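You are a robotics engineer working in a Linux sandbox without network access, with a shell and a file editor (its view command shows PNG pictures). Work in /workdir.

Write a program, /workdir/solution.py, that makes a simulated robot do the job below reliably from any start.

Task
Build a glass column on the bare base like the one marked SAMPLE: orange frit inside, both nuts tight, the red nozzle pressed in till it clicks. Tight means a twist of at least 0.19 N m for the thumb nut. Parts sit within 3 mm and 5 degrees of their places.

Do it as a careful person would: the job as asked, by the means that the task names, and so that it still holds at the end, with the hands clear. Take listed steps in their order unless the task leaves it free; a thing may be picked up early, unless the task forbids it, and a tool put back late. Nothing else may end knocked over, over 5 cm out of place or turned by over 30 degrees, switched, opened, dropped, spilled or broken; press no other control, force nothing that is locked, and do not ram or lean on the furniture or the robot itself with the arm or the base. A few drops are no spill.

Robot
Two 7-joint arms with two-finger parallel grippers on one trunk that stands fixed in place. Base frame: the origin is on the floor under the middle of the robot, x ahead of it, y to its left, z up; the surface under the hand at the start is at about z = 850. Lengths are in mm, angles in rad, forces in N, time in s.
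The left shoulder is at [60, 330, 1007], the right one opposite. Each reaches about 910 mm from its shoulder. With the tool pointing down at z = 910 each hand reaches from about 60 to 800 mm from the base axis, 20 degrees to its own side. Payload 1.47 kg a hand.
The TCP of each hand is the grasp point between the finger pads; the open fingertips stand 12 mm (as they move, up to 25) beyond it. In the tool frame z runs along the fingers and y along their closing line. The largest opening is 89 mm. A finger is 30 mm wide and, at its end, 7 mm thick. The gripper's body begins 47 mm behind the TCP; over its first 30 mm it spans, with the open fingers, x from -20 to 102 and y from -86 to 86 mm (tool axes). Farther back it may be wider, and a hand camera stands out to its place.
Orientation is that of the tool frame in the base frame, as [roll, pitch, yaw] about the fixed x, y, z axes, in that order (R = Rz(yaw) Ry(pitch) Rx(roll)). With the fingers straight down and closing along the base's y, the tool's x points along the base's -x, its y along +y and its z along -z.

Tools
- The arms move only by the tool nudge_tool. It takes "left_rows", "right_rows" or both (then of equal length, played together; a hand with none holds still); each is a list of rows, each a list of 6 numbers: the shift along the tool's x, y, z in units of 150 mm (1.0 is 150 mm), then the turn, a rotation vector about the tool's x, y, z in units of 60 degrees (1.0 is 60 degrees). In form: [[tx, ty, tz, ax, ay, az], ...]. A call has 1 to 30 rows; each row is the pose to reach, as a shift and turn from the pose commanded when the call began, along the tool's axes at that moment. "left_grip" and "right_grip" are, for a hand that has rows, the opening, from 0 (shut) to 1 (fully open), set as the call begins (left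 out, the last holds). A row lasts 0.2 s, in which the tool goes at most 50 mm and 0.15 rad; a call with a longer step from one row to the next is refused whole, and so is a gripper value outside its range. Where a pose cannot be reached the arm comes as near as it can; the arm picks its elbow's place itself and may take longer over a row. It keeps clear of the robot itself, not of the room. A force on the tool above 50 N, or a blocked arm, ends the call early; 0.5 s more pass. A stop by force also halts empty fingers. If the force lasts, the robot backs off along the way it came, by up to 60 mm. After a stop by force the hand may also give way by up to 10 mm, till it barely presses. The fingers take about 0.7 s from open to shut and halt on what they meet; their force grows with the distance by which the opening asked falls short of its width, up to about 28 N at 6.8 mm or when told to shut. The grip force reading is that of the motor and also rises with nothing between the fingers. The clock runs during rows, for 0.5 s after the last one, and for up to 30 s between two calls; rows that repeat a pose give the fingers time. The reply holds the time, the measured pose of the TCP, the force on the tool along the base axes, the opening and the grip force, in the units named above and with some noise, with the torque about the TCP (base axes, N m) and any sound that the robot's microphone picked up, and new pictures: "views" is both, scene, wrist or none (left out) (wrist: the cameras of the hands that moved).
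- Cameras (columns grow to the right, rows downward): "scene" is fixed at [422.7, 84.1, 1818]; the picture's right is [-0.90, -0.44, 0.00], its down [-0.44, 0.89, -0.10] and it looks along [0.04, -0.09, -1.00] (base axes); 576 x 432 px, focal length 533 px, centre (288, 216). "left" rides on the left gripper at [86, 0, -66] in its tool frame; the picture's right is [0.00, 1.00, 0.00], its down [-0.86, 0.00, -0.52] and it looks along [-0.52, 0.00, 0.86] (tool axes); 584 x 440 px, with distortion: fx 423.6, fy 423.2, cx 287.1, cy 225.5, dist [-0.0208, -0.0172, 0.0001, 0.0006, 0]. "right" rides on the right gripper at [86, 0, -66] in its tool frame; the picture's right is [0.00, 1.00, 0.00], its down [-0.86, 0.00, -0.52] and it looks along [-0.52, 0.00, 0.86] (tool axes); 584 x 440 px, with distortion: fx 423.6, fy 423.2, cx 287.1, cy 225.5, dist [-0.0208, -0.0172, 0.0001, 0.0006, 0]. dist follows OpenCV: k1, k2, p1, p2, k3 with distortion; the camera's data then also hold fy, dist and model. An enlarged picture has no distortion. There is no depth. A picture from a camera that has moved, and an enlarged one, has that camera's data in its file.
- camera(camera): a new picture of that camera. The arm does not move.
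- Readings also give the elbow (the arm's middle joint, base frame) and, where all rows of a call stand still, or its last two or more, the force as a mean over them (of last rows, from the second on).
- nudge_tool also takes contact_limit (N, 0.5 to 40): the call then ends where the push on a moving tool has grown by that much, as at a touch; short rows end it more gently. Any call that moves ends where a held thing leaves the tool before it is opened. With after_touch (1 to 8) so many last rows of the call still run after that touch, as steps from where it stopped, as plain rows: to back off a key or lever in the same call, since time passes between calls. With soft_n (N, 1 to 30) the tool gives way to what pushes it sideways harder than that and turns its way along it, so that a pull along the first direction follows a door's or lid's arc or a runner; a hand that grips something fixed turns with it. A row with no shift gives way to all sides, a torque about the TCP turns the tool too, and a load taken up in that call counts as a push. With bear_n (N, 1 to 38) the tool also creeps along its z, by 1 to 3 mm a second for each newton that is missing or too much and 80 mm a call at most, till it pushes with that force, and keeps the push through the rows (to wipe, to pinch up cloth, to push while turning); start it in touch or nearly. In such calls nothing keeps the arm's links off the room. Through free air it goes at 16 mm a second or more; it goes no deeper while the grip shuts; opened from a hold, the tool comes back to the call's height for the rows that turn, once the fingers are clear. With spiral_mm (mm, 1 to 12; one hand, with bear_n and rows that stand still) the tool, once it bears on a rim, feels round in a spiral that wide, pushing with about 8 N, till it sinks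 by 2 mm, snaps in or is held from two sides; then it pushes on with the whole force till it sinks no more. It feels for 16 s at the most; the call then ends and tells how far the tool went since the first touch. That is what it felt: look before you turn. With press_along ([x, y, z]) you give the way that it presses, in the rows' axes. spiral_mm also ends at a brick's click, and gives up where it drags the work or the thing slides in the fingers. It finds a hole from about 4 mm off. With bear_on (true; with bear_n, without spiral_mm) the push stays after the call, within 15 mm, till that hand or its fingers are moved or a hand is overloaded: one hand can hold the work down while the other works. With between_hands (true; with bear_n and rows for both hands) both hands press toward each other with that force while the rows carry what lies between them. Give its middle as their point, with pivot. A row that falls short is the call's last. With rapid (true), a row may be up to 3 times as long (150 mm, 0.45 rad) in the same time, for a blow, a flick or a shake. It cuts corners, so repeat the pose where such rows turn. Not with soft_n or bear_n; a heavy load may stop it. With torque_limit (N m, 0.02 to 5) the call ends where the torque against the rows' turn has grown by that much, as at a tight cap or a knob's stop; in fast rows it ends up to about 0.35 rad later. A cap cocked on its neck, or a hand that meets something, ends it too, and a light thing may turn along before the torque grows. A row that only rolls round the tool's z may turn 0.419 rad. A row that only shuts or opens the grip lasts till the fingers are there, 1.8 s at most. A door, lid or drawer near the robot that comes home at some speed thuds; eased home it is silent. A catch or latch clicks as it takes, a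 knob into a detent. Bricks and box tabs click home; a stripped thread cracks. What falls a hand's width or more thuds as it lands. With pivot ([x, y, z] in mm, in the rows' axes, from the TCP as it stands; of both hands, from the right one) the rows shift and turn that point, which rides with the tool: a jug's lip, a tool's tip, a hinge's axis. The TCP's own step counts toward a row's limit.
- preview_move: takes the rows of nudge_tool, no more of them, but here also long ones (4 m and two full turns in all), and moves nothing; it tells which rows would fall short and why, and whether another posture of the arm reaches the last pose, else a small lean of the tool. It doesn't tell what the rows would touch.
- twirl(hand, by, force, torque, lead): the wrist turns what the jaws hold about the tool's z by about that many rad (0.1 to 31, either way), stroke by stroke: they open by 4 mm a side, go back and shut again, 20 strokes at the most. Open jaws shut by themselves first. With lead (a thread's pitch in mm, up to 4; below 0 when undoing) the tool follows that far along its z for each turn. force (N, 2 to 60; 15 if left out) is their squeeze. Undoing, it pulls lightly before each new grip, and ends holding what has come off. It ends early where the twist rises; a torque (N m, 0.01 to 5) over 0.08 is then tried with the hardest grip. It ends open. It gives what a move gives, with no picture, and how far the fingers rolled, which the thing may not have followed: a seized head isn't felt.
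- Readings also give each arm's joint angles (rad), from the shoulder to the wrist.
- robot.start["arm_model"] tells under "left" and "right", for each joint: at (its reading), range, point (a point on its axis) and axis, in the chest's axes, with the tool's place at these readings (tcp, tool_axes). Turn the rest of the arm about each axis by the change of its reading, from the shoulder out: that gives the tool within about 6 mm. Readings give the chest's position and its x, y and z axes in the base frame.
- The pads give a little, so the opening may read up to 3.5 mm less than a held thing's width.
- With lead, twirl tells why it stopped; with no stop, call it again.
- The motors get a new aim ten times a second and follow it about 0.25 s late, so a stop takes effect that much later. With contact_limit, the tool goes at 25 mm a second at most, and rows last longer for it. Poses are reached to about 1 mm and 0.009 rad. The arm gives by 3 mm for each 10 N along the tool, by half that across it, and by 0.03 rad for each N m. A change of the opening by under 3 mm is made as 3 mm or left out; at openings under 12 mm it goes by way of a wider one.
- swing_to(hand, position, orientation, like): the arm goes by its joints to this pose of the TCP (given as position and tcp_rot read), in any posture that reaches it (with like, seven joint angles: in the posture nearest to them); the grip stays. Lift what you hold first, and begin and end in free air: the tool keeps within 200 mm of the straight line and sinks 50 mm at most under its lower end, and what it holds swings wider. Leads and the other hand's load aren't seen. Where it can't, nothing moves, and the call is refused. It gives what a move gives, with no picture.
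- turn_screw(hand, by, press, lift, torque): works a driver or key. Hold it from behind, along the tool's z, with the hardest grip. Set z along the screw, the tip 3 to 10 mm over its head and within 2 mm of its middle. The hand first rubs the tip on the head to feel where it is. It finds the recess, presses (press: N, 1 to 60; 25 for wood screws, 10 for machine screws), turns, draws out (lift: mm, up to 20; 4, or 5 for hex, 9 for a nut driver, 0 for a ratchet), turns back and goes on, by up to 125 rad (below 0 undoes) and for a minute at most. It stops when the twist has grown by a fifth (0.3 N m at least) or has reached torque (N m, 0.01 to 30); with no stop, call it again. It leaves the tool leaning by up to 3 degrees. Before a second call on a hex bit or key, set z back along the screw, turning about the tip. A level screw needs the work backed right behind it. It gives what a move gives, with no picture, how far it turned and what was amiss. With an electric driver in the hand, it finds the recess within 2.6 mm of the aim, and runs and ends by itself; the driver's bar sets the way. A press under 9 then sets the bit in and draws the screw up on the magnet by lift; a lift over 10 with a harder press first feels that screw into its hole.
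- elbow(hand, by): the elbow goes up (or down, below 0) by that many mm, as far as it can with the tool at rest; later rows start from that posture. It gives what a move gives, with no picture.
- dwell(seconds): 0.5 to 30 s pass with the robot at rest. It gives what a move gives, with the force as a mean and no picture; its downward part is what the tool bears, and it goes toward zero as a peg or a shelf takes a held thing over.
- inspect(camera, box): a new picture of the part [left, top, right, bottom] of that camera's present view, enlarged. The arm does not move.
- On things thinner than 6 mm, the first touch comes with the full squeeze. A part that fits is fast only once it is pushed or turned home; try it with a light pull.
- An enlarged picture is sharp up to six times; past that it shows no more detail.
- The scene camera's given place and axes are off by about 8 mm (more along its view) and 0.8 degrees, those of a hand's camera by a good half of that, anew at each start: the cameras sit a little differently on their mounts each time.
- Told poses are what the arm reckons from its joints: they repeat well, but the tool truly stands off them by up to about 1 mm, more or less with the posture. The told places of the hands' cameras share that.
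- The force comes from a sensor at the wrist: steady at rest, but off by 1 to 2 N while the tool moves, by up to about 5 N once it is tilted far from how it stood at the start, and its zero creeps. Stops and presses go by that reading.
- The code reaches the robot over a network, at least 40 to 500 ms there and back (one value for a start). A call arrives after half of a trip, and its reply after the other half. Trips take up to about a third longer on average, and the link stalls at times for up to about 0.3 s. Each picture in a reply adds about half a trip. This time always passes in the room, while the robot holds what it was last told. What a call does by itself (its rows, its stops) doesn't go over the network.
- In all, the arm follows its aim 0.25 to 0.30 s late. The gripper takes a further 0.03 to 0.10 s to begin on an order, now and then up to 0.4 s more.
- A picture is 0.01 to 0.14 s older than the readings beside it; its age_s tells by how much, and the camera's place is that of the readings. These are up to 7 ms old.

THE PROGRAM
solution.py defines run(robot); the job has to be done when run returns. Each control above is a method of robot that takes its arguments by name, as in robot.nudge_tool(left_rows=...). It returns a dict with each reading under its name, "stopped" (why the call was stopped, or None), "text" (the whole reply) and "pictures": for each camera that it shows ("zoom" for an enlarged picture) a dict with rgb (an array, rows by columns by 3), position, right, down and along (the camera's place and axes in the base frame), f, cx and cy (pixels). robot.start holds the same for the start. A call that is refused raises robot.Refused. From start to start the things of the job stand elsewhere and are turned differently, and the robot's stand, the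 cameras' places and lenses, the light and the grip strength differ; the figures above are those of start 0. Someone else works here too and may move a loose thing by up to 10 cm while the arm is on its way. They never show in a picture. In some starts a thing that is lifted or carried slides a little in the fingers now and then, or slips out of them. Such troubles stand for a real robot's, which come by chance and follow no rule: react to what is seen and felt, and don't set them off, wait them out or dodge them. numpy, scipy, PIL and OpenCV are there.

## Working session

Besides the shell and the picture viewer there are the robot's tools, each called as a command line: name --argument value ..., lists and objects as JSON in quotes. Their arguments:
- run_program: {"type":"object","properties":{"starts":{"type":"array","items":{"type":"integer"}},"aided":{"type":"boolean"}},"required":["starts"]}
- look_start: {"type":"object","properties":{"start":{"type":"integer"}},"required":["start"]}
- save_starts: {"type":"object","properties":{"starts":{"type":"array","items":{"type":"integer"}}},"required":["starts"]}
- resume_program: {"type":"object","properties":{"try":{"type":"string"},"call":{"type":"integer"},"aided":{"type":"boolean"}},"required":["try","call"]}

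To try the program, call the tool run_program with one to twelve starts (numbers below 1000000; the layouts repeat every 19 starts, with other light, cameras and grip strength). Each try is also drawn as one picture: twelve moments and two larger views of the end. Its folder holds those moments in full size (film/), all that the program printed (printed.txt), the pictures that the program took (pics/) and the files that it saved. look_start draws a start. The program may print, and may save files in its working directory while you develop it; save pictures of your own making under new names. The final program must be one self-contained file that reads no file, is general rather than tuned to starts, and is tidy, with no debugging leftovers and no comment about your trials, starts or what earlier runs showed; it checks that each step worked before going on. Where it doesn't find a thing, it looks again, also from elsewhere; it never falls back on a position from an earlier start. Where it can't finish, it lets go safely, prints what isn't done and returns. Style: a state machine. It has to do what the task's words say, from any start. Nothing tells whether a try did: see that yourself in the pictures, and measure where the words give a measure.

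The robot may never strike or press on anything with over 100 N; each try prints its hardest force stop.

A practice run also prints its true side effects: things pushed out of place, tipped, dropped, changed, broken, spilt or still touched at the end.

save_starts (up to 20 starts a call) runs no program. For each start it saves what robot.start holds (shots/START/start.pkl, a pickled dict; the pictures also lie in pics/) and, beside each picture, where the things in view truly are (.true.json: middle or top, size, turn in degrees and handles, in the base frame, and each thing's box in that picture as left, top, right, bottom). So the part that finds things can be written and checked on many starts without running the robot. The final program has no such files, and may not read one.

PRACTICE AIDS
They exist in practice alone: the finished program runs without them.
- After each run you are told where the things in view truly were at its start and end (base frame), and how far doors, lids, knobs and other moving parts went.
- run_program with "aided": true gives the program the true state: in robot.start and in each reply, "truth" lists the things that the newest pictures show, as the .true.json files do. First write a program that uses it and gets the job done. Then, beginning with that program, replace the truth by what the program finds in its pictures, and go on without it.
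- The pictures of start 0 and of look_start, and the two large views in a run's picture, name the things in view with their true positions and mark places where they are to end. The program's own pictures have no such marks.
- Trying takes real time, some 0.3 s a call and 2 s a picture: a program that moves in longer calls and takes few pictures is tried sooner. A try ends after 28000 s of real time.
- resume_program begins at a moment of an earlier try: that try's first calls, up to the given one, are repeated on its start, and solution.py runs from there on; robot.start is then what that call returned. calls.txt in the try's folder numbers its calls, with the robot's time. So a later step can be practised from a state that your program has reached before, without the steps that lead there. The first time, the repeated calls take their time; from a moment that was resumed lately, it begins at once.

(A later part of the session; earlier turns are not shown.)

```bash
cd /workdir && cat src/70_plan.py src/30_views.py
```

```text
# ---------------------------------------------------------------------------
# Choosing a hand, a grip and a place to take a part to.
# ---------------------------------------------------------------------------

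@dataclasses.dataclass
class Transfer:
    arm: Arm
    load: Load
    source: np.ndarray      # the part's pose where it is taken
    goal: np.ndarray        # the part's pose where it is to rest
    direct: bool            # onto the column, rather than to a better place on the bench


@functools.lru_cache(maxsize=None)
def grips(kind):
    """Ways to hold the kind, each with its cost, the cheapest first."""
    tip, ways = tip_reach(kind.width), []

    def add(cost, position, rotation, width=kind.width):
        ways.append((cost, Load(kind, pose(position, rotation), width=width)))

    for degrees in range(-175, 181, 5):
        pitch = degrees * DEG
        rotation = turn(-pitch * Y) @ turn(np.pi * X)
        up = rotation[:, 2]
        cost = 3 * abs(pitch) + 2 * (pitch != 0) + (pitch < 0)
        if degrees in (0, 20, -20, 35, -35, 50, -50, 60, 75, 90):
            low_corner = np.array([-15 * np.sign(pitch), 0, tip])
            pinch = np.array([-10 * np.sign(pitch), 0, tip - 5])
            for rank, level in enumerate(kind.tip_levels):
                add(cost + rank, pinch + ((low_corner - pinch) @ up - level) * up, rotation)
        for aside, depth in lattice((0, -10, 10), (5, 2)):
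            add(cost + 13 - depth, (aside, 0, tip - depth) - (kind.tip_levels[0] + 5) * up, rotation)
    if not kind.round:      # a block that lies on its side is taken by its thickness
        slab = kind.solid.pieces[0]
        for roll, pitch, end in lattice((-90, 90), (0, -25, 25, -45, 45), (-29, 29)):
            rotation = turn(pitch * DEG * Y) @ turn(roll * DEG * X)
            pinched = slab.middle + (end, -3 * np.sign(roll), 0)
            add(20 + abs(pitch) / 10, tip * Z - rotation @ pinched, rotation, 2 * slab.half[2])
    return sorted(ways, key=lambda way: way[0])


def variants(kind, place):
    """The poses that leave a thing of that kind looking the same."""
    if not kind.round:
        return [place, place @ turning(np.pi * Z)]
    place = place @ turning(azimuth_of(place[2, :3]) * Z) if abs(place[2, 2]) < 0.99 else place
    return [place @ turning(flip * Y) @ turning(spin * DEG * Z)
            for flip in (0, np.pi)[:1 + kind.reversible] for spin in range(0, 360, 15)]


class Planner:
    """Weighs transfers of one part against the bench as it is now."""

    def __init__(self, bench, arms, part, fitting):
        self.bench, self.arms, self.part, self.fitting = bench, arms, part, fitting
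        self.kind = part.kind
        self.relief = bench.relief(without=[part])
        self.surroundings = bench.relief(without=[part, bench.host(fitting)])

    def roomy_opening(self, arm, load, tool):
        """The widest opening round the part that leaves the fingers room."""
        def gap(extra):
            return self.relief.gaps(arm.bulk(tool, load.width + extra))[0]

        enough = min(gap(0) - 0.3, 1)
        return load.width + next((extra for extra in (14, 10, 7) if gap(extra + 4) > enough), 4)

    def wariness(self, tool):
        """What it costs to go about it in a way that has failed before."""
        misses = [step_between(mishap, tool) for mishap in self.bench.mishaps]
        return sum(4 * np.exp(-(length(miss[:2]) / 60) ** 2 - (length(miss[3:]) / 0.3) ** 2)
                   for miss in misses)

    def rod_room(self, points):
        x, y, z = apply(inverse(self.bench.base.pose), points).T
        return np.hypot(abs(x) - ROD_X, y)[z < ROD_TOP + 1].min(initial=50) - 3

    def pick_cost(self, arm, load, tool):
        return (arm.reach.strain(backed_off(tool)) / 10 + self.wariness(tool)
                + self.relief.crowding(arm.free_way(tool, load.width + 5)))

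    def set_down_cost(self, arm, load, tool):
        return self.pick_cost(arm, load, shifted(tool, 4 * Z) if arm.load else tool)

    def insert_cost(self, arm, load, tool):
        low = shifted(tool, (self.fitting.slide if arm.load else self.fitting.release) * Z)
        shut, opened = (arm.bulk(low, load.width + extra) for extra in (0, 6))
        if load.width != self.kind.width or self.relief.gaps(shut)[0] < 0:
            return np.inf
        return (arm.reach.strain(arm.raised(tool, load.width, load)) + self.wariness(tool)
                + 0.7 * max(4 - self.rod_room(opened), 0) + self.surroundings.crowding(opened))

    def cheapest(self, arm, load, places, cost):
        """The least cost of holding the part so at one of the places, and that place."""
        tools = np.array(places) @ inverse(load.pose)
        lowest = tools[:, 2, 3] + (tools[:, 2, :3] @ hand(round(load.width)).corners.T).min(1)
        above = lowest > self.bench.level - (6 if arm.load else 1.5)
        tools, places = tools[above], np.array(places)[above]
        strains = arm.reach.strain(tools) + 3 * abs(tools[:, 2, 1])
        least, best = np.inf, None
        for index in np.argsort(strains):
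            total = strains[index] + (cost(arm, load, tools[index]) if strains[index] < least else 0)
            if total < least:
                least, best = total, places[index]
        return least, best

    def best(self, sources, goals, direct):
        """The cheapest transfer from one of the sources, or else from the hand, to one of the goals."""
        holds = ([(cost, load, arm) for cost, load in grips(self.kind) for arm in self.arms]
                 if sources else [(0, arm.load, arm) for arm in self.arms if arm.load])
        least, best = np.inf, None
        for cost, load, arm in holds:
            if cost >= least:
                break
            picking, source = self.cheapest(arm, load, sources, self.pick_cost) if sources else (0, None)
            if cost + picking < least:
                putting, goal = self.cheapest(arm, load, goals,
                                              self.insert_cost if direct else self.set_down_cost)
                if cost + picking + putting < least:
                    least, best = cost + picking + putting, Transfer(arm, load, source, goal, direct)
        return best

    def free_spots(self):
        """The roomiest places on the bench that both hands reach."""
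        level = self.bench.level
        room = cv2.distanceTransform(np.uint8(self.relief.heights[..., 1] < level + 1), cv2.DIST_L2, 5)
        spots = lattice(self.bench.near_edge + np.arange(60, 300, 15), np.arange(-240, 241, 15), [level])
        farthest = np.max([length(flat(spots - arm.reach.shoulder)) for arm in self.arms], axis=0)
        room = room[tuple(Relief.GRID.cells(spots).astype(int).T)]
        worth = (np.minimum(room, 70) - 0.5 * np.maximum(farthest - 620, 0)
                 - 1000 * (room < self.kind.solid.radius + 3))
        return spots[np.argsort(-worth)[:3]]

    def resting_places(self, tilt):
        """Poses on the free spots, tilted by that rotation vector or by its opposite."""
        height = -apply(turning(tilt), self.kind.solid.corners)[:, 2].min()
        return [pose(spot + height * Z, turn(yaw * DEG * Z) @ turn(side * tilt))
                for spot in self.free_spots for yaw in range(0, 360, 30) for side in (-1, 1)]

    def to_column(self, sources):
        return self.best(sources, variants(self.kind, self.bench.seat(self.fitting)), True)

    def to_bench(self, sources):
        """Stand the part up, or lean it so that it falls that way; else lay it half way there."""
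        tilts = [0 * X, 90 * DEG * Y] if self.kind.round else [0 * X, 50 * DEG * X, 90 * DEG * Y]
        if self.kind is NOZZLE:     # it hardly stands on its stem
            tilts.reverse()
        transfers = (self.best(sources, self.resting_places(tilt), False) for tilt in tilts)
        return next(filter(None, transfers), None)

    def choose(self, regrip=False):
        held = any(arm.load for arm in self.arms)
        sources = [] if held else variants(self.kind, self.part.pose)
        return (regrip and self.to_bench(sources)) or self.to_column(sources) or self.to_bench(sources)


# ---------------------------------------------------------------------------
# Pictures, and fitting shapes to them.
# ---------------------------------------------------------------------------

# Ranges of lightness, redness and blueness, see View.shades.
COLOURS = {
    "bench": ((-0.22, 0.16), (-0.022, 0.3), (-0.2, 0.045)),
    "glass": ((-0.3, 0.03), (-0.09, -0.016), (-0.05, 0.075)),
    "grey": ((-0.2, 0.16), (-0.1, -0.01), (0.075, 0.22)),
    "white": ((0.13, 2), (-0.1, 0.03), (0.03, 0.22)),
    "slate": ((-1.2, -0.25), (-0.24, -0.075), (0.1, 0.34)),
    "black": ((-4, -0.56), (-0.09, 0.09), (-0.12, 0.22)),
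    "blue": ((-2, 0.1), (-2, -0.15), (0.36, 2)),
    "red": ((-3, -0.3), (0.45, 3), (-0.25, 0.3)),
    "orange": ((-2, 0.2), (0.3, 0.95), (-3, -0.38)),
}


def blur(image, sigma):
    return cv2.GaussianBlur(np.asarray(image, np.float32), (0, 0), sigma)


def dilate(image, radius):
    disc = cv2.getStructuringElement(cv2.MORPH_ELLIPSE, (2 * radius + 1,) * 2)
    return cv2.dilate(image, disc)


def sample(image, pixels):
    return cv2.remap(image, pixels.astype(np.float32), None, cv2.INTER_LINEAR)


def fill_hull(image, pixels, value):
    outline = cv2.convexHull(np.int32(np.round(16 * np.clip(pixels, -2e4, 2e4))))
    cv2.fillConvexPoly(image, outline, float(value), shift=4)


class Camera:
    """What is learned about a camera: how it is off its told place, and its colour cast."""

    def __init__(self):
        self.correction = np.eye(4)
        self.bench_tint = np.zeros(3)


class View:
    """One picture, undistorted, with the place that it was taken from."""

    def __init__(self, picture, camera, covers=()):
        self.camera = camera
        self.covers = covers        # hulls of what is in the way: the fingers and their load
        self.lens = np.array([[picture["f"], 0, picture["cx"] - 0.5],
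                              [0, picture.get("fy", picture["f"]), picture["cy"] - 0.5],
                              [0, 0, 1]])
        self.rgb = np.ascontiguousarray(picture["rgb"], np.uint8)
        if picture.get("dist") is not None:
            self.rgb = cv2.undistort(self.rgb, self.lens, np.array(picture["dist"], float))
        axes = np.c_[picture["right"], picture["down"], picture["along"]]
        self.told = pose(picture["position"], turn(turn_vector(axes)))
        self.size = np.array(self.rgb.shape[1::-1])

    @property
    def pose(self):
        return self.told @ self.camera.correction

    def project(self, points):
        seen = apply(inverse(self.pose), points) @ self.lens.T
        return seen[..., :2] / np.maximum(seen[..., 2:], 1.0)

    def pixel_mm(self, point):
        return max(apply(inverse(self.pose), point)[2], 1.0) / self.lens[0, 0]

    def planes(self, pixels, normals):
        """For lines in the picture, the normals of their planes through the camera."""
        return unit(np.c_[normals, -(normals * pixels).sum(1)] @ self.lens)

    def silhouette(self, hulls, margin):
        image = np.zeros(self.rgb.shape[:2], np.uint8)
        for corners in hulls:
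            if apply(inverse(self.pose), corners)[:, 2].min() > 5:
                fill_hull(image, self.project(corners), 1)
        return dilate(image, margin) > 0

    def clear(self):
        """The pixels that show the room rather than the hand."""
        return np.pad(~self.silhouette(self.covers, 7)[3:-3, 3:-3], 3)

    def uncovered(self):
        """The same view, for looking at what is in the hand."""
        view = copy.copy(self)
        view.clear = np.pad(np.ones_like(self.clear)[3:-3, 3:-3], 3)
        return view

    def shows(self, pixels):
        columns, rows = np.moveaxis(np.clip(pixels, 0, self.size - 1).astype(int), -1, 0)
        return self.clear[rows, columns]

    def slopes(self):
        """The colour gradients along columns and rows, in units of the picture's grain."""
        smooth = blur(self.rgb, 0.7)
        across, down = cv2.Scharr(smooth, -1, 1, 0), cv2.Scharr(smooth, -1, 0, 1)
        grain = np.float32(max(np.median(length(across[::3, ::3])), 8.0))
        return across / grain, down / grain

    def contrast(self, pixels, across):
        """For rows of pixels, the slope across their edges, and how clearly it is an edge's."""
        dx, dy = (sample(slope, pixels) for slope in self.slopes)
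        cos, sin = across.T[..., None, None].astype(np.float32)
        strength = length(dx * cos + dy * sin)
        return strength, np.maximum(strength - 2 * length(dy * cos - dx * sin) - 0.5, 0)

    def shades(self):
        """Lightness, redness and blueness against the bench nearby, as logarithms."""
        colour = np.log(blur(self.rgb, 0.8) + 8) - self.camera.bench_tint.astype(np.float32)
        light = colour.mean(-1, keepdims=True)
        bench = length(colour - light)[..., None] < 0.035
        level = np.percentile(light[bench] if bench.mean() > 0.03 else light, 70)
        bench = (bench & (abs(light - level) < 0.35)).astype(np.float32)
        coarse = cv2.resize(np.dstack([bench * (colour - level), bench]), None, fx=0.125, fy=0.125,
                            interpolation=cv2.INTER_AREA)
        coarse = blur(coarse, 3.5) + 0.05 * blur(coarse, 12)
        colour -= level + cv2.resize(coarse[..., :3] / (coarse[..., 3:] + 1e-3), tuple(self.size))
        red, green, blue = np.moveaxis(colour, -1, 0)
        return np.dstack([green, red - green, blue - green])

    def mask(self, colour):
        low, high = np.array(COLOURS[colour], float).T
        return (cv2.inRange(self.shades, low, high) > 0) & self.clear


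@dataclasses.dataclass
class Match:
    """Points of a shape, each paired with the plane of sight in which it was seen."""
    view: View
    points: np.ndarray
    planes: np.ndarray
    weights: np.ndarray

    def terms(self, place, slack):
        """Misses in mm, their weights, and their derivatives by the thing's and camera's pose."""
        camera = self.view.pose
        world = apply(place, self.points)
        local = apply(inverse(camera), world)
        planes = self.planes @ camera[:3, :3].T
        miss = (self.planes * local).sum(1)
        pixel = self.view.pixel_mm(place[:3, 3])
        weights = self.weights / (1 + (miss / max(slack, 0.5 * pixel)) ** 2) ** 2
        return (miss, weights / (0.03 + 0.1 * pixel) ** 2,
                np.c_[planes, np.cross(world - place[:3, 3], planes)],
                -np.c_[self.planes, np.cross(local, self.planes)])


def visible_edges(solid, place, view):
    return solid.edges(apply(inverse(place), view.pose[:3, 3]))


def project_edges(view, points, directions, place):
    """The pixels of edge points, and the directions across their edges in the picture."""
    pixels = view.project(apply(place, points))
    along = unit(view.project(apply(place, points + 0.1 * directions)) - pixels)
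    return pixels, along[:, ::-1] * [1, -1]


def match_edges(view, points, directions, place, span):
    """Pair edge points with the nearest clear edge in the picture, up to span mm across."""
    pixels, across = project_edges(view, points, directions, place)
    span = min(max(span / view.pixel_mm(place[:3, 3]), 1.2), 100)
    offsets = np.arange(-int(span) - 2, int(span) + 3)
    strength, clarity = view.contrast(pixels[:, None] + offsets[:, None] * across[:, None], across)
    before, here, after = strength[:, :-2], strength[:, 1:-1], strength[:, 2:]
    found = offsets[1:-1] + 0.5 * (after - before) / np.maximum(2 * here - before - after, 1e-6)
    clarity = clarity[:, 1:-1] * (here >= np.maximum(before, after))
    nearness = np.exp(-np.minimum((found / span) ** 2, 50))
    best = np.arange(len(points)), np.argmax(nearness * clarity / (clarity + 8), axis=1)
    weights = (nearness * clarity / (clarity + 1))[best] * view.shows(pixels)
    seen = pixels + np.clip(found[best], -2 * span, 2 * span)[:, None] * across
    return Match(view, points, view.planes(seen, across), weights / len(points))


def leeway(across, height, tilt, spin):
    """How firmly a fit is held to its first guess: the inverse variances of a pose."""
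    return np.diag(1 / np.array([across, across, height, tilt, tilt, spin]) ** 2)


def improve(place, matches, slack, guess, firmness):
    """One robust least-squares step toward the matches."""
    normal, pull = firmness.copy(), firmness @ step_between(guess, place)
    for match in matches:
        miss, weights, slope, _ = match.terms(place, slack)
        normal += slope.T * weights @ slope
        pull += slope.T @ (weights * miss)
    return nudged(place, -np.linalg.solve(normal, pull))


def edge_counts(solid, place, view):
    """How many of the shape's edge points are found, are in the picture, and face the camera."""
    points, directions = visible_edges(solid, place, view)
    found = match_edges(view, points, directions, place, 0.6).weights.sum()
    return len(points) * np.array([found, view.shows(view.project(apply(place, points))).mean(), 1])


def edge_support(solid, place, views):
    """The share of the shape's edges that the pictures show."""
    counts = np.reshape([edge_counts(solid, place, view) for view in views], (-1, 3))
    found, shown, _ = (counts / counts[:, 2:]).sum(0)
    return found / max(shown, 0.3)


def fit_edges(solid, guess, views, firmness, span=2.5):
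    """The pose near the guess that lays the shape's edges on the pictures', and its support."""
    place = guess
    for stage in np.geomspace(span, 0.5, 3):
        edges = [visible_edges(solid, place, view) for view in views]
        for _ in range(3):
            matches = [match_edges(view, *edge, place, stage) for view, edge in zip(views, edges)]
            for _ in range(2):
                place = improve(place, matches, 0.7 * stage, guess, firmness)
    return place, edge_support(solid, place, views)


def scan_edges(solid, guess, views, shifts):
    """The guess after that shift at which most of its edges meet some, and a rough score."""
    scores = np.zeros(len(shifts))
    for view in views:
        points, directions = visible_edges(solid, guess, view)
        across = project_edges(view, points, directions, guess)[1]
        pixels = view.project(apply(guess, points)[:, None] + shifts)
        clarity = view.contrast(pixels, across)[1] * view.shows(pixels)
        scores += (clarity / (clarity + 2)).mean(0) / len(views)
    return shifted(guess, shifts[scores.argmax()]), scores.max()
```

```bash
cd /workdir && cat src/10_geometry.py src/20_shapes.py src/45_near.py; cat dev/hooks.py dev/build.py dev/off.py
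```

```text
"""Builds a glass column on the bare base, like the sample.

The hand cameras survey the bench and are calibrated on what they see. Each part is then found
by colour and shape, looked at from close by, picked up, measured in the fingers, lowered onto
its seat by sight and touch, and checked there. The thumb nuts are run down and tightened in
turns, and the nozzle is pressed in until it clicks.

The job is the state machine ColumnBuilder at the end of this file.
"""

import contextlib
import copy
import dataclasses
import enum
import functools
import itertools

import cv2
import numpy as np
from scipy import ndimage
from scipy.spatial.transform import Rotation

X, Y, Z = np.eye(3)
DEG = np.pi / 180


# ---------------------------------------------------------------------------
# Geometry. A pose is a 4 x 4 matrix; lengths are in mm.
# ---------------------------------------------------------------------------

def length(v):
    return np.linalg.norm(v, axis=-1)


def unit(v):
    v = np.asarray(v, float)
    return v / np.maximum(length(v)[..., None], 1e-9)


def dot(a, b):
    return (a * b).sum(-1)


def flat(v):
    return v * (X + Y)


def turn(vector):
    return Rotation.from_rotvec(vector).as_matrix()


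def turn_vector(rotation):
    return Rotation.from_matrix(rotation).as_rotvec()


def angle(a, b):
    return np.arccos(np.clip(dot(unit(a), unit(b)), -1, 1))


def angle_about(axis, a, b):
    return np.arctan2(dot(np.cross(a, b), axis), dot(a, b))


def revolve(v, axis, by):
    """Turn vectors about axes that are square to them."""
    return v * np.cos(by)[..., None] + np.cross(axis, v) * np.sin(by)[..., None]


def swing(a, b):
    """The rotation vector of the shortest turn from direction a to b."""
    return unit(np.cross(a, b)) * angle(a, b)


def heading(azimuth):
    return np.array([np.cos(azimuth), np.sin(azimuth), 0.0])


def azimuth_of(v):
    return float(np.arctan2(v[1], v[0]))


def pose(position=(0, 0, 0), rotation=np.eye(3)):
    result = np.eye(4)
    result[:3, :3] = rotation
    result[:3, 3] = position
    return result


def turning(vector):
    return pose(rotation=turn(vector))


def inverse(p):
    return pose(-p[:3, :3].T @ p[:3, 3], p[:3, :3].T)


def shifted(p, by):
    return pose(p[:3, 3] + by, p[:3, :3])


def nudged(p, step):
    """The pose after a shift and a turn about its own origin, both along the base's axes."""
    return pose(p[:3, 3] + step[:3], turn(step[3:]) @ p[:3, :3])


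def step_between(a, b):
    """The step that nudges pose a into pose b."""
    return np.r_[b[:3, 3] - a[:3, 3], turn_vector(b[:3, :3] @ a[:3, :3].T)]


def apply(p, points):
    return np.asarray(points) @ p[:3, :3].T + p[:3, 3]


def lattice(*axes):
    return np.stack(np.meshgrid(*axes, indexing="ij"), -1).reshape(-1, len(axes)).astype(float)


# ---------------------------------------------------------------------------
# Shapes, used both to recognise things and to keep clear of them.
# ---------------------------------------------------------------------------

def segment(a, b, step):
    """Points along a straight edge, each with the edge's direction."""
    a, b = np.asarray(a, float), np.asarray(b, float)
    count = max(1, int(round(length(b - a) / step)))
    share = (np.arange(count)[:, None] + 0.5) / count
    return np.hstack([a + share * (b - a), np.tile(unit(b - a), (count, 1))])


class Box:
    def __init__(self, low, high):
        self.middle = (np.array(low, float) + high) / 2
        self.half = abs(np.array(high, float) - low) / 2
        self.corners = self.middle + self.half * lattice(*[(-1, 1)] * 3)

    def moved(self, by):
        return Box(self.middle + by - self.half, self.middle + by + self.half)

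    def depth(self, points):
        return (self.half - abs(points - self.middle)).min(-1)

    def creases(self):
        return [segment(a, b, 2.5) for a, b in itertools.combinations(self.corners, 2)
                if np.count_nonzero(a - b) == 1]

    def flanks(self, eye):
        return []

    def skin(self, step):
        points = lattice(*[np.linspace(-1, 1, int(np.ceil(2 * h / step)) + 1) for h in self.half])
        return self.middle + self.half * points[abs(points).max(1) == 1]


class Lathe:
    """A turned shape: (radius, z) pairs from the bottom up, about an upright axis at x."""

    def __init__(self, *profile, x=0.0):
        self.radii, self.levels = np.array(profile, float).T
        self.foot = x * X
        self.corners = np.vstack([self.circle(r, z, 24)[:, :3] for r, z in profile])

    def moved(self, by):
        return Lathe(*zip(self.radii, self.levels + by[2]), x=self.foot[0] + by[0])

    def circle(self, radius, level, count):
        around = np.arange(count) * 2 * np.pi / count
        out = np.c_[np.cos(around), np.sin(around), 0 * around]
        return np.hstack([self.foot + radius * out + level * Z, np.cross(Z, out)])

    def depth(self, points):
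        x, y, z = np.moveaxis(points - self.foot, -1, 0)
        return np.min([np.interp(z, self.levels, self.radii) - np.hypot(x, y),
                       z - self.levels[0], self.levels[-1] - z], axis=0)

    def creases(self):
        return [self.circle(r, z, int(12 + 3 * r)) for r, z in zip(self.radii, self.levels)]

    def flanks(self, eye):
        """The lines along which the straight stretches are seen edge on from the eye."""
        lines = []
        toward = flat(eye - self.foot)
        for radius, next_radius, low, high in zip(self.radii, self.radii[1:],
                                                  self.levels, self.levels[1:]):
            if radius == next_radius and radius < length(toward):
                for side in (-1, 1):
                    way = heading(azimuth_of(toward) + side * np.arccos(radius / length(toward)))
                    foot = self.foot + radius * way
                    lines.append(segment(foot + low * Z, foot + high * Z, 1 + (high - low) / 70))
        return lines

    def skin(self, step):
        low, high = self.levels[[0, -1]]
        return np.vstack([self.circle(np.interp(z, self.levels, self.radii), z, 24)[:, :3]
                          for z in np.linspace(low, high, int(np.ceil((high - low) / step)) + 1)])


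class Solid:
    """A union of boxes and turned shapes, less its bores."""

    def __init__(self, *pieces, bores=(), clear=False):
        self.pieces, self.bores, self.clear = pieces, tuple(bores), clear
        self.corners = np.vstack([piece.corners for piece in pieces])
        self.radius = length(self.corners).max()

    def moved(self, by):
        return Solid(*[piece.moved(by) for piece in self.pieces],
                     bores=[bore.moved(by) for bore in self.bores])

    def joined(self, other):
        return Solid(*self.pieces, *other.pieces, bores=self.bores + other.bores)

    def creases(self):
        return np.vstack([line for piece in self.pieces + self.bores for line in piece.creases()])

    def skin(self):
        return np.vstack([piece.skin(4) for piece in self.pieces])

    def hulls(self, place):
        """The corners of each convex piece, with the solid at that pose."""
        return [apply(place, piece.corners) for piece in self.pieces]

    def edges(self, eye):
        """Points and directions of the edges that are in sight from the eye."""
        lines = np.vstack([self.creases] + [line for piece in self.pieces + self.bores
                                            for line in piece.flanks(eye)])
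        if not self.clear:
            steps = np.geomspace(0.5, 2 * self.radius, 12 + int(self.radius / 4))
            sight = lines[:, :3] + steps[:, None, None] * unit(eye - lines[:, :3])
            inside = np.any([piece.depth(sight) > 0.05 for piece in self.pieces], axis=0)
            for bore in self.bores:
                inside &= bore.depth(sight) < -0.05
            lines = lines[~inside.any(0)]
        return lines[:, :3], lines[:, 3:]


def tip_reach(opening):
    """How far the fingertips stand beyond the TCP; the fingers swing on 55 mm links."""
    return np.sqrt(55 ** 2 - (opening / 2 - 9) ** 2) - 30.0


@functools.lru_cache(maxsize=None)
def fingers(opening):
    """The fingers with their links, in the tool frame."""
    half, tip = opening / 2, tip_reach(opening)
    return Solid(*[Box((-width, side * inner, tip - back), (width, side * outer, tip - front))
                   for side in (-1, 1) for width, inner, outer, front, back in
                   ((15.5, half, half + 7, 0, 39), (8, half + 7, half + 10.5, 7, 22),
                    (8, half + 7, half + 13.5, 22, 39), (15, half, half + 20, 38, 74),
                    (9, half + 20, half + 34, 49, 74), (7, half + 34, 56 + 0.68 * half, 57, 90))])


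@functools.lru_cache(maxsize=None)
def hand(opening):
    """The fingers, the gripper's body, the camera and the arm's last link, in the tool frame."""
    return Solid(*fingers(opening).pieces, Box((-15, -25, -48), (15, 25, -15)),
                 Box((-25, -50, -72), (25, 50, -48)), Box((-29, -50, -98), (29, 50, -72)),
                 Box((-38, -50, -150), (38, 50, -98)), Box((-56, -17, -115), (-30, 17, -79)),
                 Box((25, -12, -120), (74, 12, -86)), Box((73, -15, -96), (105, 15, -62)),
                 Lathe((50, -300), (50, -150)))


BULGE = Lathe((15, -65), (45, -50), (65, -15), (65, 15))     # several of these cover the forearm


# ---------------------------------------------------------------------------
# The parts, and the order in which they go together.
# ---------------------------------------------------------------------------

ROD_X = 33.0            # each rod stands this far from the column's axis
ROD_TOP = 148.0         # over the middle of the base plate
NUT_HOME = 140.0        # a tight nut's middle over that of the base plate
THREAD_PITCH = 1.0
TIGHT_TWIST = 0.3       # N m, safely over the 0.19 that makes a thumb nut tight


def at_rods(*profile):
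    return [Lathe(*profile, x=x) for x in (-ROD_X, ROD_X)]


@dataclasses.dataclass(frozen=True, eq=False)
class Kind:
    """A kind of thing. Its frame lies in its middle, with z up as it sits in the column."""
    name: str
    colour: str
    solid: Solid
    width: float = 0.0          # between the pads
    squeeze: float = 7.0        # by how much the grip is asked to fall short of the width
    tip_levels: tuple = ()      # the z down to which the fingertips may reach, the best first
    round: bool = True
    reversible: bool = False    # the same either way up


PLATE = Box((-56, -42, -7), (56, 42, 7))
BARE_BASE = Solid(PLATE, *at_rods((3, 7), (3, ROD_TOP - 1), (2, ROD_TOP)))
BASE = Kind("base", "slate", Solid(PLATE), round=False)
BOARD = Kind("parts board", "grey", Solid(Box((-80, -80, -8), (80, 80, 8))), round=False)
OUTLET = Kind("outlet block", "white",
              Solid(Box((-45, -16, -16), (45, 16, 0)), Lathe((7.5, 0), (7.5, 14.5), (6, 16)),
                    bores=at_rods((3.3, -16), (3.3, 0))),
              width=32, tip_levels=(-12, -8, -5), round=False)
RING = Kind("seal ring", "black",
            Solid(Lathe((13.9, -3.8), (13.9, 3.8)), bores=[Lathe((8, -3.8), (8, 3.8))]),
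            width=28, squeeze=3.3, tip_levels=(-2.5, -1.5), reversible=True)
TUBE = Kind("glass tube", "glass",
            Solid(Lathe((12, -42.5), (12, 42.5)), bores=[Lathe((7.9, -42.5), (7.9, 42.5))],
                  clear=True),
            width=24, squeeze=6, tip_levels=(15, 25), reversible=True)
FRIT = Kind("frit", "orange", Solid(Lathe((6, -8), (7.2, -6.8), (7.2, 6.8), (6, 8))),
            width=14.4, squeeze=5, tip_levels=(-1.5, 1), reversible=True)
INLET = Kind("inlet block", "blue",
             Solid(Box((-45, -16, -4), (45, 16, 12)), Lathe((6, -12), (7.5, -10.5), (7.5, -4)),
                   bores=[*at_rods((3.3, -4), (3.3, 12)), Lathe((2.8, 2), (2.8, 12))]),
             width=32, tip_levels=(-1, 3, 6, 7.5), round=False)
NUT = Kind("thumb nut", "black",
           Solid(Lathe((12.5, -3), (12.5, 8)), Lathe((6.7, -8), (6.7, -3)),
                 bores=[Lathe((3.3, -8), (3.3, 8))]),
           width=25, squeeze=9, tip_levels=(-4, -1, 2))
NOZZLE = Kind("nozzle", "red",
              Solid(Lathe((7, -7.5), (7, 12.5), (4.2, 15.5)), Lathe((2.55, -15.3), (2.55, -7.5))),
              width=14, tip_levels=(-3, 1, 4))


@dataclasses.dataclass(frozen=True, eq=False)
class Fitting:
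    """How a part goes onto its host, in the host's frame."""
    kind: Kind
    seat: np.ndarray    # where its middle comes to rest
    entry: float        # the height over the seat at which it meets what guides it
    release: float = 0  # the height over the seat at which it should be let go
    slide: float = 2    # the greatest height over the seat from which it gets home alone


FITTINGS = (        # their host is the base
    Fitting(OUTLET, 23 * Z, entry=141, release=38, slide=75),
    Fitting(RING, 27 * Z, entry=16, slide=8),
    Fitting(TUBE, 73.5 * Z, entry=8),
    Fitting(FRIT, 47 * Z, entry=77, release=72, slide=74),
    Fitting(INLET, 120 * Z, entry=32),
    Fitting(NUT, 145.7 * Z - ROD_X * X, entry=10.3, slide=3),
    Fitting(NUT, 145.7 * Z + ROD_X * X, entry=10.3, slide=3),
    Fitting(NOZZLE, 139.5 * Z, entry=8),
)
# The rods leave the hand little room, so the ring is best put on the outlet block beforehand.
RING_ON_OUTLET = Fitting(RING, 4 * Z, entry=16, slide=8)


def assembly(fittings):
    """The base with those parts on it."""
    solid = BARE_BASE
    for fitting in fittings:
        middle = flat(fitting.seat) + NUT_HOME * Z if fitting.kind is NUT else fitting.seat
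        solid = solid.joined(fitting.kind.solid.moved(middle))
    return solid


@dataclasses.dataclass(eq=False)
class Thing:
    kind: Kind
    pose: np.ndarray
    score: float = 0.0  # how well the pictures bear it out; 0 while it is missing

    @property
    def middle(self):
        return self.pose[:3, 3]

    @property
    def tilt(self):
        tilt = angle(self.pose[:3, 2], Z)
        return min(tilt, np.pi - tilt) if self.kind.reversible else tilt

    def hulls(self):
        return self.kind.solid.hulls(self.pose)


@dataclasses.dataclass(eq=False)
class Load(Thing):
    """A thing in the fingers, with its pose in the tool frame."""
    width: float = 0.0


# ---------------------------------------------------------------------------
# Looking from close by at things whose places are roughly known.
# ---------------------------------------------------------------------------

def track(solid, guess, views, may_turn):
    """Roughly where a thing is now that may have been pushed a little over the bench."""
    shifts = lattice(*[np.arange(-7, 7.1)] * 2, [0])
    yaws = (0, -3, 3, -6, 6, -9, 9) if may_turn else (0,)
    scans = [scan_edges(solid, nudged(guess, np.r_[0, 0, 0, yaw * DEG * Z]), views, shifts)
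             for yaw in yaws]
    return max(scans, key=lambda scan: scan[1])[0]


def right_way_up(kind, place, views):
    """The pose, or else the one upside down: the main piece of a part looks the same in both."""
< truncated lines 399-449 >
...ind.solid, seat, views, heights)]
    if kind is RING:        # it can hang askew on the top of the spigot
        perches = [seat @ turning(azimuth * DEG * Z) @ pose((tilt / 10, 0, 11), turn(tilt * DEG * Y))
                   for azimuth, tilt in lattice(range(0, 360, 15), range(13, 60, 9))]
        scans = [scan_edges(kind.solid, perch, views, lattice(*[(-1, 0, 1)] * 3)) for perch in perches]
        guesses += sorted(scans, key=lambda scan: -scan[1])[:3]
    seated = refit(kind, seat, views, 1.5)
    stuck = max((refit(kind, guess, views, 1.5) for guess, _ in guesses), key=lambda thing: thing.score)
    seen = stuck if stuck.score > seated.score + 0.03 else seated
    return Thing(kind, right_way_up(kind, seen.pose, views), seen.score)


# ===== DEV HOOKS =====
import pickle as _pk, time as _time, traceback as _tb
np.set_printoptions(precision=1, suppress=True, linewidth=200)
_NAMES={'column base':BASE,'outlet block':OUTLET,'seal ring':RING,'column tube':TUBE,'frit':FRIT,'inlet block':INLET,'thumb nut':NUT,'inlet nozzle':NOZZLE,'column parts board':BOARD}
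_CAP=1700
class _Dev:
    n=0; replies=[]; truth=None; clock=0; snaps={}; lines=[]; job=None; echo=False
def _log(*a):
    s=f'{_Dev.n:3d} {_Dev.clock:5.0f} '+' '.join(map(str,a)); _Dev.lines.append(s)
    if _Dev.echo: _print(s)
_print=print
def print(*a):
    _log('!!',*a)
    if not _Dev.echo and not str(a[0]).split(':')[0].isupper(): _print(f'[{_Dev.n}]',str(a[0])[-200:] if 'CAP' not in str(a[0]) else 'CAP')
class _Rec:
    def __init__(s,r): s.r=r; s.start=r.start; s.Refused=r.Refused; s.keep(r.start,'start',{})
    def keep(s,rep,name,kw):
        d={k:v for k,v in rep.items() if k!='pictures'}; d['pictures']={c:{k:v for k,v in p.items() if k!='rgb'} for c,p in (rep.get('pictures') or {}).items()}
        _Dev.replies.append((_Dev.n,name,kw,d)); _Dev.clock=rep.get('clock',_Dev.clock)
        if rep.get('pictures'): _Dev.truth=rep.get('truth')
    def __getattr__(s,name):
        def f(**kw):
            _Dev.n+=1
            if _Dev.clock>_CAP: raise RuntimeError('CAP')
            rep=getattr(s.r,name)(**kw); s.keep(rep,name,kw)
            h=kw.get('hand') or ('left' if 'left_rows' in kw else 'right')
            o={k:(round(v,2) if isinstance(v,float) else v) for k,v in kw.items() if not k.endswith('_rows') and k not in('press_along','hand','position','orientation','like')}
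            ex={a[-22:]:b for a,b in rep.items() if not a.startswith(('left_','right_','chest','clock','text','pictures','truth','stopped','right joints','left joints','taken','hardest','stops','force stops'))}
            if h+'_position' in rep: _log('   .',name[:5],h[0],len(kw.get(h+'_rows',[])),o or '','p',rep[h+'_position'],'F',rep[h+'_ft_force'],'Mz',rep[h+'_wrist_torque'][2],'w',rep[h+'_grip_width'],rep[h+'_grasp_force'],(rep['stopped'] or '').split(';')[0][10:],ex or '')
            return rep
        return f
def _err(kind,mid):
    c=[np.array(t['centre'],float)-(70*Z if kind is BASE else 0) for t in _Dev.truth or [] if _NAMES.get(t['name']) is kind]
    if not c: return ''
    i=int(np.argmin([length(x-mid) for x in c])); t=[t for t in _Dev.truth if _NAMES.get(t['name']) is kind][i]
    return f"err {mid-c[i]} ttilt {t.get('tilt')}"
def _wrap(cls,name,after):
    f=getattr(cls,name)
    def g(self,*a,**k):
        r=f(self,*a,**k); after(self,r,*a); return r
    setattr(cls,name,g)
def _th(t): return f'{t.kind.name} {t.middle} tilt {t.tilt/DEG:.1f} s {t.score:.2f}'
_wrap(Bench,'sight_base',lambda b,r,v:_log(' base',len(v),_th(b.base),f'yaw {azimuth_of(b.base.pose[:3,0])/DEG:.1f}',_err(BASE,b.base.middle)))
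_wrap(Bench,'map_clutter',lambda b,r,v:_log(' stock level',round(b.level,1),'edge',b.near_edge,'|',' | '.join(_th(t) for t in [b.base,b.sample,b.board]+b.loose)))
_wrap(Bench,'sight_part',lambda b,r,t,v:_log(' part',_th(t),f'raw {edge_support(t.kind.solid,t.pose,v[-1:]):.2f}',_err(t.kind,t.middle)))
_fih=fit_in_hand
def fit_in_hand(load,view,*a):
    r=_fih(load,view,*a); d=step_between(load.pose,r.pose); _log(' hand',r.kind.name,r.middle,'moved',d[:3],f'pitch {d[4]/DEG:.1f} s {r.score:.2f}',_err(r.kind,apply(view.told@inverse(MOUNT),r.middle))); return r
_foc=fit_on_host
def fit_on_host(f,base,views):
    r=_foc(f,base,views); _log(' check',_th(r),'off',apply(inverse(base),r.middle)-f.seat,_err(r.kind,r.middle)); return r
class _P(_pk.Pickler):
    def persistent_id(s,o):
        if isinstance(o,Kind): return 'K'+o.name
        if isinstance(o,Fitting): return 'F%d'%(*FITTINGS,RING_ON_OUTLET).index(o)
        if isinstance(o,Link): return 'L'
        if isinstance(o,(Relief,Planner,View)): return 'N'
        if isinstance(o,type) and globals().get(o.__name__) is o: return 'C'+o.__name__
class _U(_pk.Unpickler):
    def persistent_load(s,i): return {'K':lambda:[k for k in _NAMES.values() if k.name==i[1:]][0],'F':lambda:(*FITTINGS,RING_ON_OUTLET)[int(i[1:])],'L':lambda:s.link,'N':lambda:None,'C':lambda:globals()[i[1:]]}[i[0]]()
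def _snap(j,state):
    import io,zlib; b=io.BytesIO(); _P(b).dump((state.name,j.__dict__)); _Dev.snaps.setdefault(_Dev.n,zlib.compress(b.getvalue(),1))
def _restore(robot,blob):
    import io,zlib; j=ColumnBuilder.__new__(ColumnBuilder); u=_U(io.BytesIO(zlib.decompress(blob))); u.link=Link(robot); name,d=u.load(); j.placed=False; j.fitting=FITTINGS[0]; j.insertions=0; j.__dict__.update(d)
    j.bench.skyline=j.bench.relief(); j.bench.__dict__.setdefault('mishaps',[]); j.bench.__dict__.setdefault('ring_on_outlet',False)
    for a in j.arms:
        if not hasattr(a.reach,'senses'): a.reach=Reach(_S0['arm_model'][a.side],_S0['chest position'])
    if j.part and len(j.bench.fitted)<8: j.planner=Planner(j.bench,j.arms,j.part,j.fitting)
    return j,State[name]
_step=ColumnBuilder.step
def _stepper(j,state):
    _snap(j,state); _log(state.name,len(j.bench.fitted)); r=_step(j,state)
    if state is State.PLAN and r in(State.PICK,State.INSERT,State.SET_DOWN):
        t=j.transfer; u=t.load.pose[:3,2]; _log(' plan',t.arm.side,t.load.kind.name,'direct' if t.direct else f'relay {t.goal[:3,3]} {t.goal[2,2]:.0f}',f'pitch {np.arctan2(u[0],-u[2])/DEG:.0f}',t.load.middle)
    return r
ColumnBuilder.step=_stepper
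_RESUME=None
_MODES={}
def _scatter(j):
    rng=np.random.default_rng(int(j.bench.base.middle[0]))
    for part in list(j.bench.loose):
        try:
            j.part=part; P=j.planner=Planner(j.bench,j.arms,part,j.fitting); S=variants(part.kind,part.pose); j.transfer=P.best(S,S,False)
            if not j.transfer: continue
            j.pick(); a=j.arm; spot=P.free_spots[0]+rng.uniform(-25,25,3)*(X+Y)
            T=pose(spot+a.pose[:3,3]-apply(a.pose,a.load.middle),a.pose[:3,:3])
            for _ in range(99):
                G=nudged(T,np.r_[0,0,150,rng.uniform(20,60)*DEG*heading(rng.uniform(0,7))])
                if a.reach.strain(shifted(G,60*Z))<9: break
            a.travel(G); way=heading(rng.uniform(0,7))@a.pose[:3,:3]; part.pose=a.pose@a.load.pose; a.load=None
            a.nudge([pose(k*20*way) for k in (1,2,3)],**{a.side+'_grip':1.0}); _log(' dropped',part.kind.name,part.middle); part.pose=pose(flat(part.middle)+860*Z); part.score=1
        except Setback as e: print('scatter',e); j.arm.load=None; j.arm.rise()
def _ringtest(j,state):
    rng=np.random.default_rng(int(j.link.reply['left_position'][0]*10)); os_=ColumnBuilder.over_seat; D=np.zeros(2)
    def over(self,h):
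        T=os_(self,h); return shifted(T,D[0]*unit(np.cross(T[:3,1],Z))+D[1]*T[:3,1])
    ColumnBuilder.over_seat=over
    state=j.step(state)
    for k in range(99):
        sq=(3.4,4.3,5.5)[k%3]; object.__setattr__(RING,'squeeze',sq)
        if k%3==0: D0=rng.choice([-1.5,1.5])*(k>0),rng.choice([-.5,0,.5])*(k>0)
        j.attempts=0; j.bench.mishaps=[]; D[:]=D0; out=[]
        while not j.bench.ring_on_outlet:
            if state is State.DONE: return
            was=state; state=j.step(state)
            if was is State.PICK: out.append(f'w{j.arm.opening}')
            if was is State.CHECK:
                D[:]=0; t={x['name']:x for x in _Dev.truth}.get('seal ring',{}); out.append(f"z{t.get('centre',[0]*3)[2]:.0f}/{t.get('tilt')}")
            if was in (State.PRESS,State.SEARCH,State.SET_DOWN): out.append(was.name)
        _print(_Dev.n,sq,np.array(D0),*out)
        j.bench.ring_on_outlet=False; j.part.score=1; j.part.pose=j.bench.seat(j.fitting)
        while True:
            if state is State.DONE: return
            j.insertions=2; was=state; state=j.step(state)
            if was is State.SET_DOWN and state is State.PLAN: break
def _quick(j,state,wob):
    rng=np.random.default_rng(int(j.link.reply['left_position'][0]*10)); b=j.bench; ptc=ColumnBuilder.press_till_click; bear=Arm.bear; n=[0]
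    def p(self,*a):
        if not n[0]:
            d=3*heading(rng.uniform(0,7)); _print('spiral end',self.arm.pose[:3,3]-self.over_seat(0)[:3,3],'to',d@self.arm.pose[:3,:3]); self.arm.bear(6); self.arm.shift(flat(self.over_seat(0)[:3,3]+d-self.arm.pose[:3,3]))
            if not wob: Arm.bear=lambda *a,**k:None
        n[0]+=1; c=_Dev.n; ptc(self,*a); Arm.bear=bear; _print('press',c,_Dev.n,'held' if self.holding else 'tips',self.clicked)
    ColumnBuilder.press_till_click=p
    while len(b.fitted)<8 and state is not State.DONE:
        if len(b.fitted)==3: b.fitted.append(FITTINGS[3])
        if len(b.fitted)==5: b.fitted+=FITTINGS[5:7]; j.nuts_tight=True
        state=j.step(state)
    b.fitted=b.fitted[:5]; return state
def _drops(j,order):
    rng=np.random.default_rng(int(j.link.reply['left_position'][0]*10)); b=j.bench
    for f in order:
        Bench.next_fitting=lambda s:FITTINGS[f]
        for k in range(4):
            state=State.SEARCH if k else State.PLAN; j.attempts=4 if k else 0; b.mishaps=[]; out=[]; c=_Dev.n
            while state not in (State.INSERT,State.FINISH):
                was=state; state=j.step(state)
                if was is not State.PLAN: out.append(was.name[:3]+('!' if state is State.RECOVER else ''))
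            if k: _print(c,FITTINGS[f].kind.name,*out,'FAIL' if state is State.FINISH else f'{Thing(j.part.kind,j.arm.pose@j.arm.load.pose).tilt/DEG:.0f}',_err(j.part.kind,apply(j.arm.pose,j.arm.load.middle)) if j.arm.load else '')
            if state is State.FINISH: j.arm.load=None; break
            a=j.arm; P=j.planner
            if k==3:
                j.transfer=P.to_bench([])
                if j.transfer: j.step(State.SET_DOWN)
                if not a.load: break
            spot=P.free_spots[0]; T=pose(spot+a.pose[:3,3]-apply(a.pose,a.load.middle),a.pose[:3,:3])
            try:
                for _ in range(999):
                    G=nudged(T,np.r_[0,0,rng.uniform(90,140),rng.uniform(40,90)*DEG*heading(rng.uniform(0,7))])
                    if a.reach.strain(shifted(G,90*Z))<9 and b.skyline.gaps(a.free_way(G,89))[-1]>8: break
                a.travel(G); a.move(G,step=12); a.load=None; a.grip(80); _log(' dropped',j.part.kind.name)
            except Setback as e: print('drop',e); a.load=None; a.grip(80)
            a.rise()
def run(robot):
    t0=_time.time(); _Dev.n=_RESUME[0] if _RESUME else 0; _Dev.replies=[]; _Dev.snaps={}; _Dev.lines=[]
    robot=_Rec(robot)
    try:
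        j,state=_restore(robot,_RESUME[1]) if _RESUME else (ColumnBuilder(robot),State.SURVEY); _Dev.job=j
        if _MODES.get(tuple(robot.start['left_position']))=='scatter': j.step(state); _scatter(j); state=State.SEARCH
        if _MODES.get(tuple(robot.start['left_position']))=='ring': _ringtest(j,state); state=State.DONE
        m=_MODES.get(tuple(robot.start['left_position']),'')
        if m[:5]=='quick':
            state=_quick(j,state,m=='quick')
            if state is not State.DONE: _drops(j,[5,3,5]); state=State.DONE
        if m[:4]=='drop': j.step(state); _drops(j,[int(c) for c in m[4:]]); state=State.DONE
        while state is not State.DONE: state=j.step(state)
    except Exception: print(_tb.format_exc()[-900:])
    finally:
        if not _Dev.echo:
            _pk.dump((_Dev.replies,_Dev.snaps),open('rec.pkl','wb')); open('log.txt','w').write('\n'.join(_Dev.lines)+'\n')
            _print('real',round(_time.time()-t0),'cpu',round(_time.process_time()))
"""build.py [final | RUN CALL | mode=n,n ... cap=N]"""
import glob,sys,pickle
s=''.join(open(f).read() for f in sorted(glob.glob('/workdir/src/*.py')))
A=[a for a in sys.argv[1:] if '=' not in a]
if A!=['final']:
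    s+=open('/workdir/dev/hooks.py').read()
    if A:
        sn=pickle.load(open(f'/workdir/runs/{A[0]}/rec.pkl','rb'))[1]; s+=f'_RESUME=({A[1]},{sn[int(A[1])]!r})\n'
    for k,v in (a.split('=') for a in sys.argv[1:] if '=' in a):
        if k=='cap': s+=f'_CAP={v}\n'
        else:
            for n in v.split(','): s+=f"_MODES[{tuple(pickle.load(open(f'/workdir/shots/{n}/start.pkl','rb'))['left_position'])}]={k!r}\n"
open('/workdir/solution.py','w').write(s); compile(s,'s','exec')
"""Offline access to a recorded run."""
exec(open('/workdir/dev/common.py').read())
exec(open('/workdir/dev/hooks.py').read()); print=_print
_S0=pickle.load(open('/workdir/shots/0/start.pkl','rb'))
class Run:
    def __init__(s,name):
        s.dir=glob.glob(f'/workdir/runs/{name}')[0]; r,s.snaps=pickle.load(open(s.dir+'/rec.pkl','rb')); s.rep={n:d for n,_,_,d in r}; s.calls={n:(a,k) for n,a,k,_ in r}
        F=sorted(glob.glob(s.dir+'/pics/*.png'),key=lambda f:int(f.split('/')[-1].split('_')[0])); N=[n for n,a,_,d in r if d['pictures'] and a!='start']; s.files=dict(zip(N[::-1],F[::-1]))
    def job(s,call):
        n=max(k for k in s.snaps if k<=call and (k>0 or len(s.snaps)==1)) if any(0<k<=call for k in s.snaps) else min(k for k in s.snaps if k>0)
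        class R: start=s.rep[n]
        return _restore(R,s.snaps[n])[0]
    def pic(s,call):
        side,p=next(iter(s.rep[call]['pictures'].items())); return side,dict(p,rgb=np.array(Image.open(s.files[call]).convert('RGB')))
    def view(s,call,j=None):
        j=j or s.job(call); side,p=s.pic(call); arm=j.arms[side=='right']; v=View(p,arm.camera); tool=v.told@inverse(MOUNT)
        v.covers=fingers(round(s.rep[call][side+'_grip_width'])).hulls(tool)
        if arm.load: v.covers+=arm.load.kind.solid.hulls(tool@arm.load.pose)
        return v
    def looks(s,a,b): return [n for n in range(a,b+1) if n in s.rep and s.rep[n]['pictures'] and 'scene' not in s.rep[n]['pictures']]
def support_image(v,so,T,mm=None,size=500,c=None):
    c=T[:3,3] if c is None else c; mm=mm or so.radius*1.25
    r=mm/v.pixel_mm(c); uv=v.project(c); k=size/2/r
    M=np.array([[k,0,size/2-k*uv[0]],[0,k,size*.38-k*uv[1]]])
    im=cv2.warpAffine(v.rgb,M,(size,int(size*.76)),flags=cv2.INTER_CUBIC)
    P,D=visible_edges(so,T,v); w=match_edges(v,P,D,T,.6).weights*len(P); px=v.project(apply(T,P))
    for p,a,sh in zip(px@M[:,:2].T+M[:,2],w,v.shows(px)):
        if abs(p).max()<5000 and sh: cv2.circle(im,tuple(int(round(x*16)) for x in p),16,(0,255,0) if a>.4 else (255,0,255),-1,cv2.LINE_AA,4)
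    return im
```

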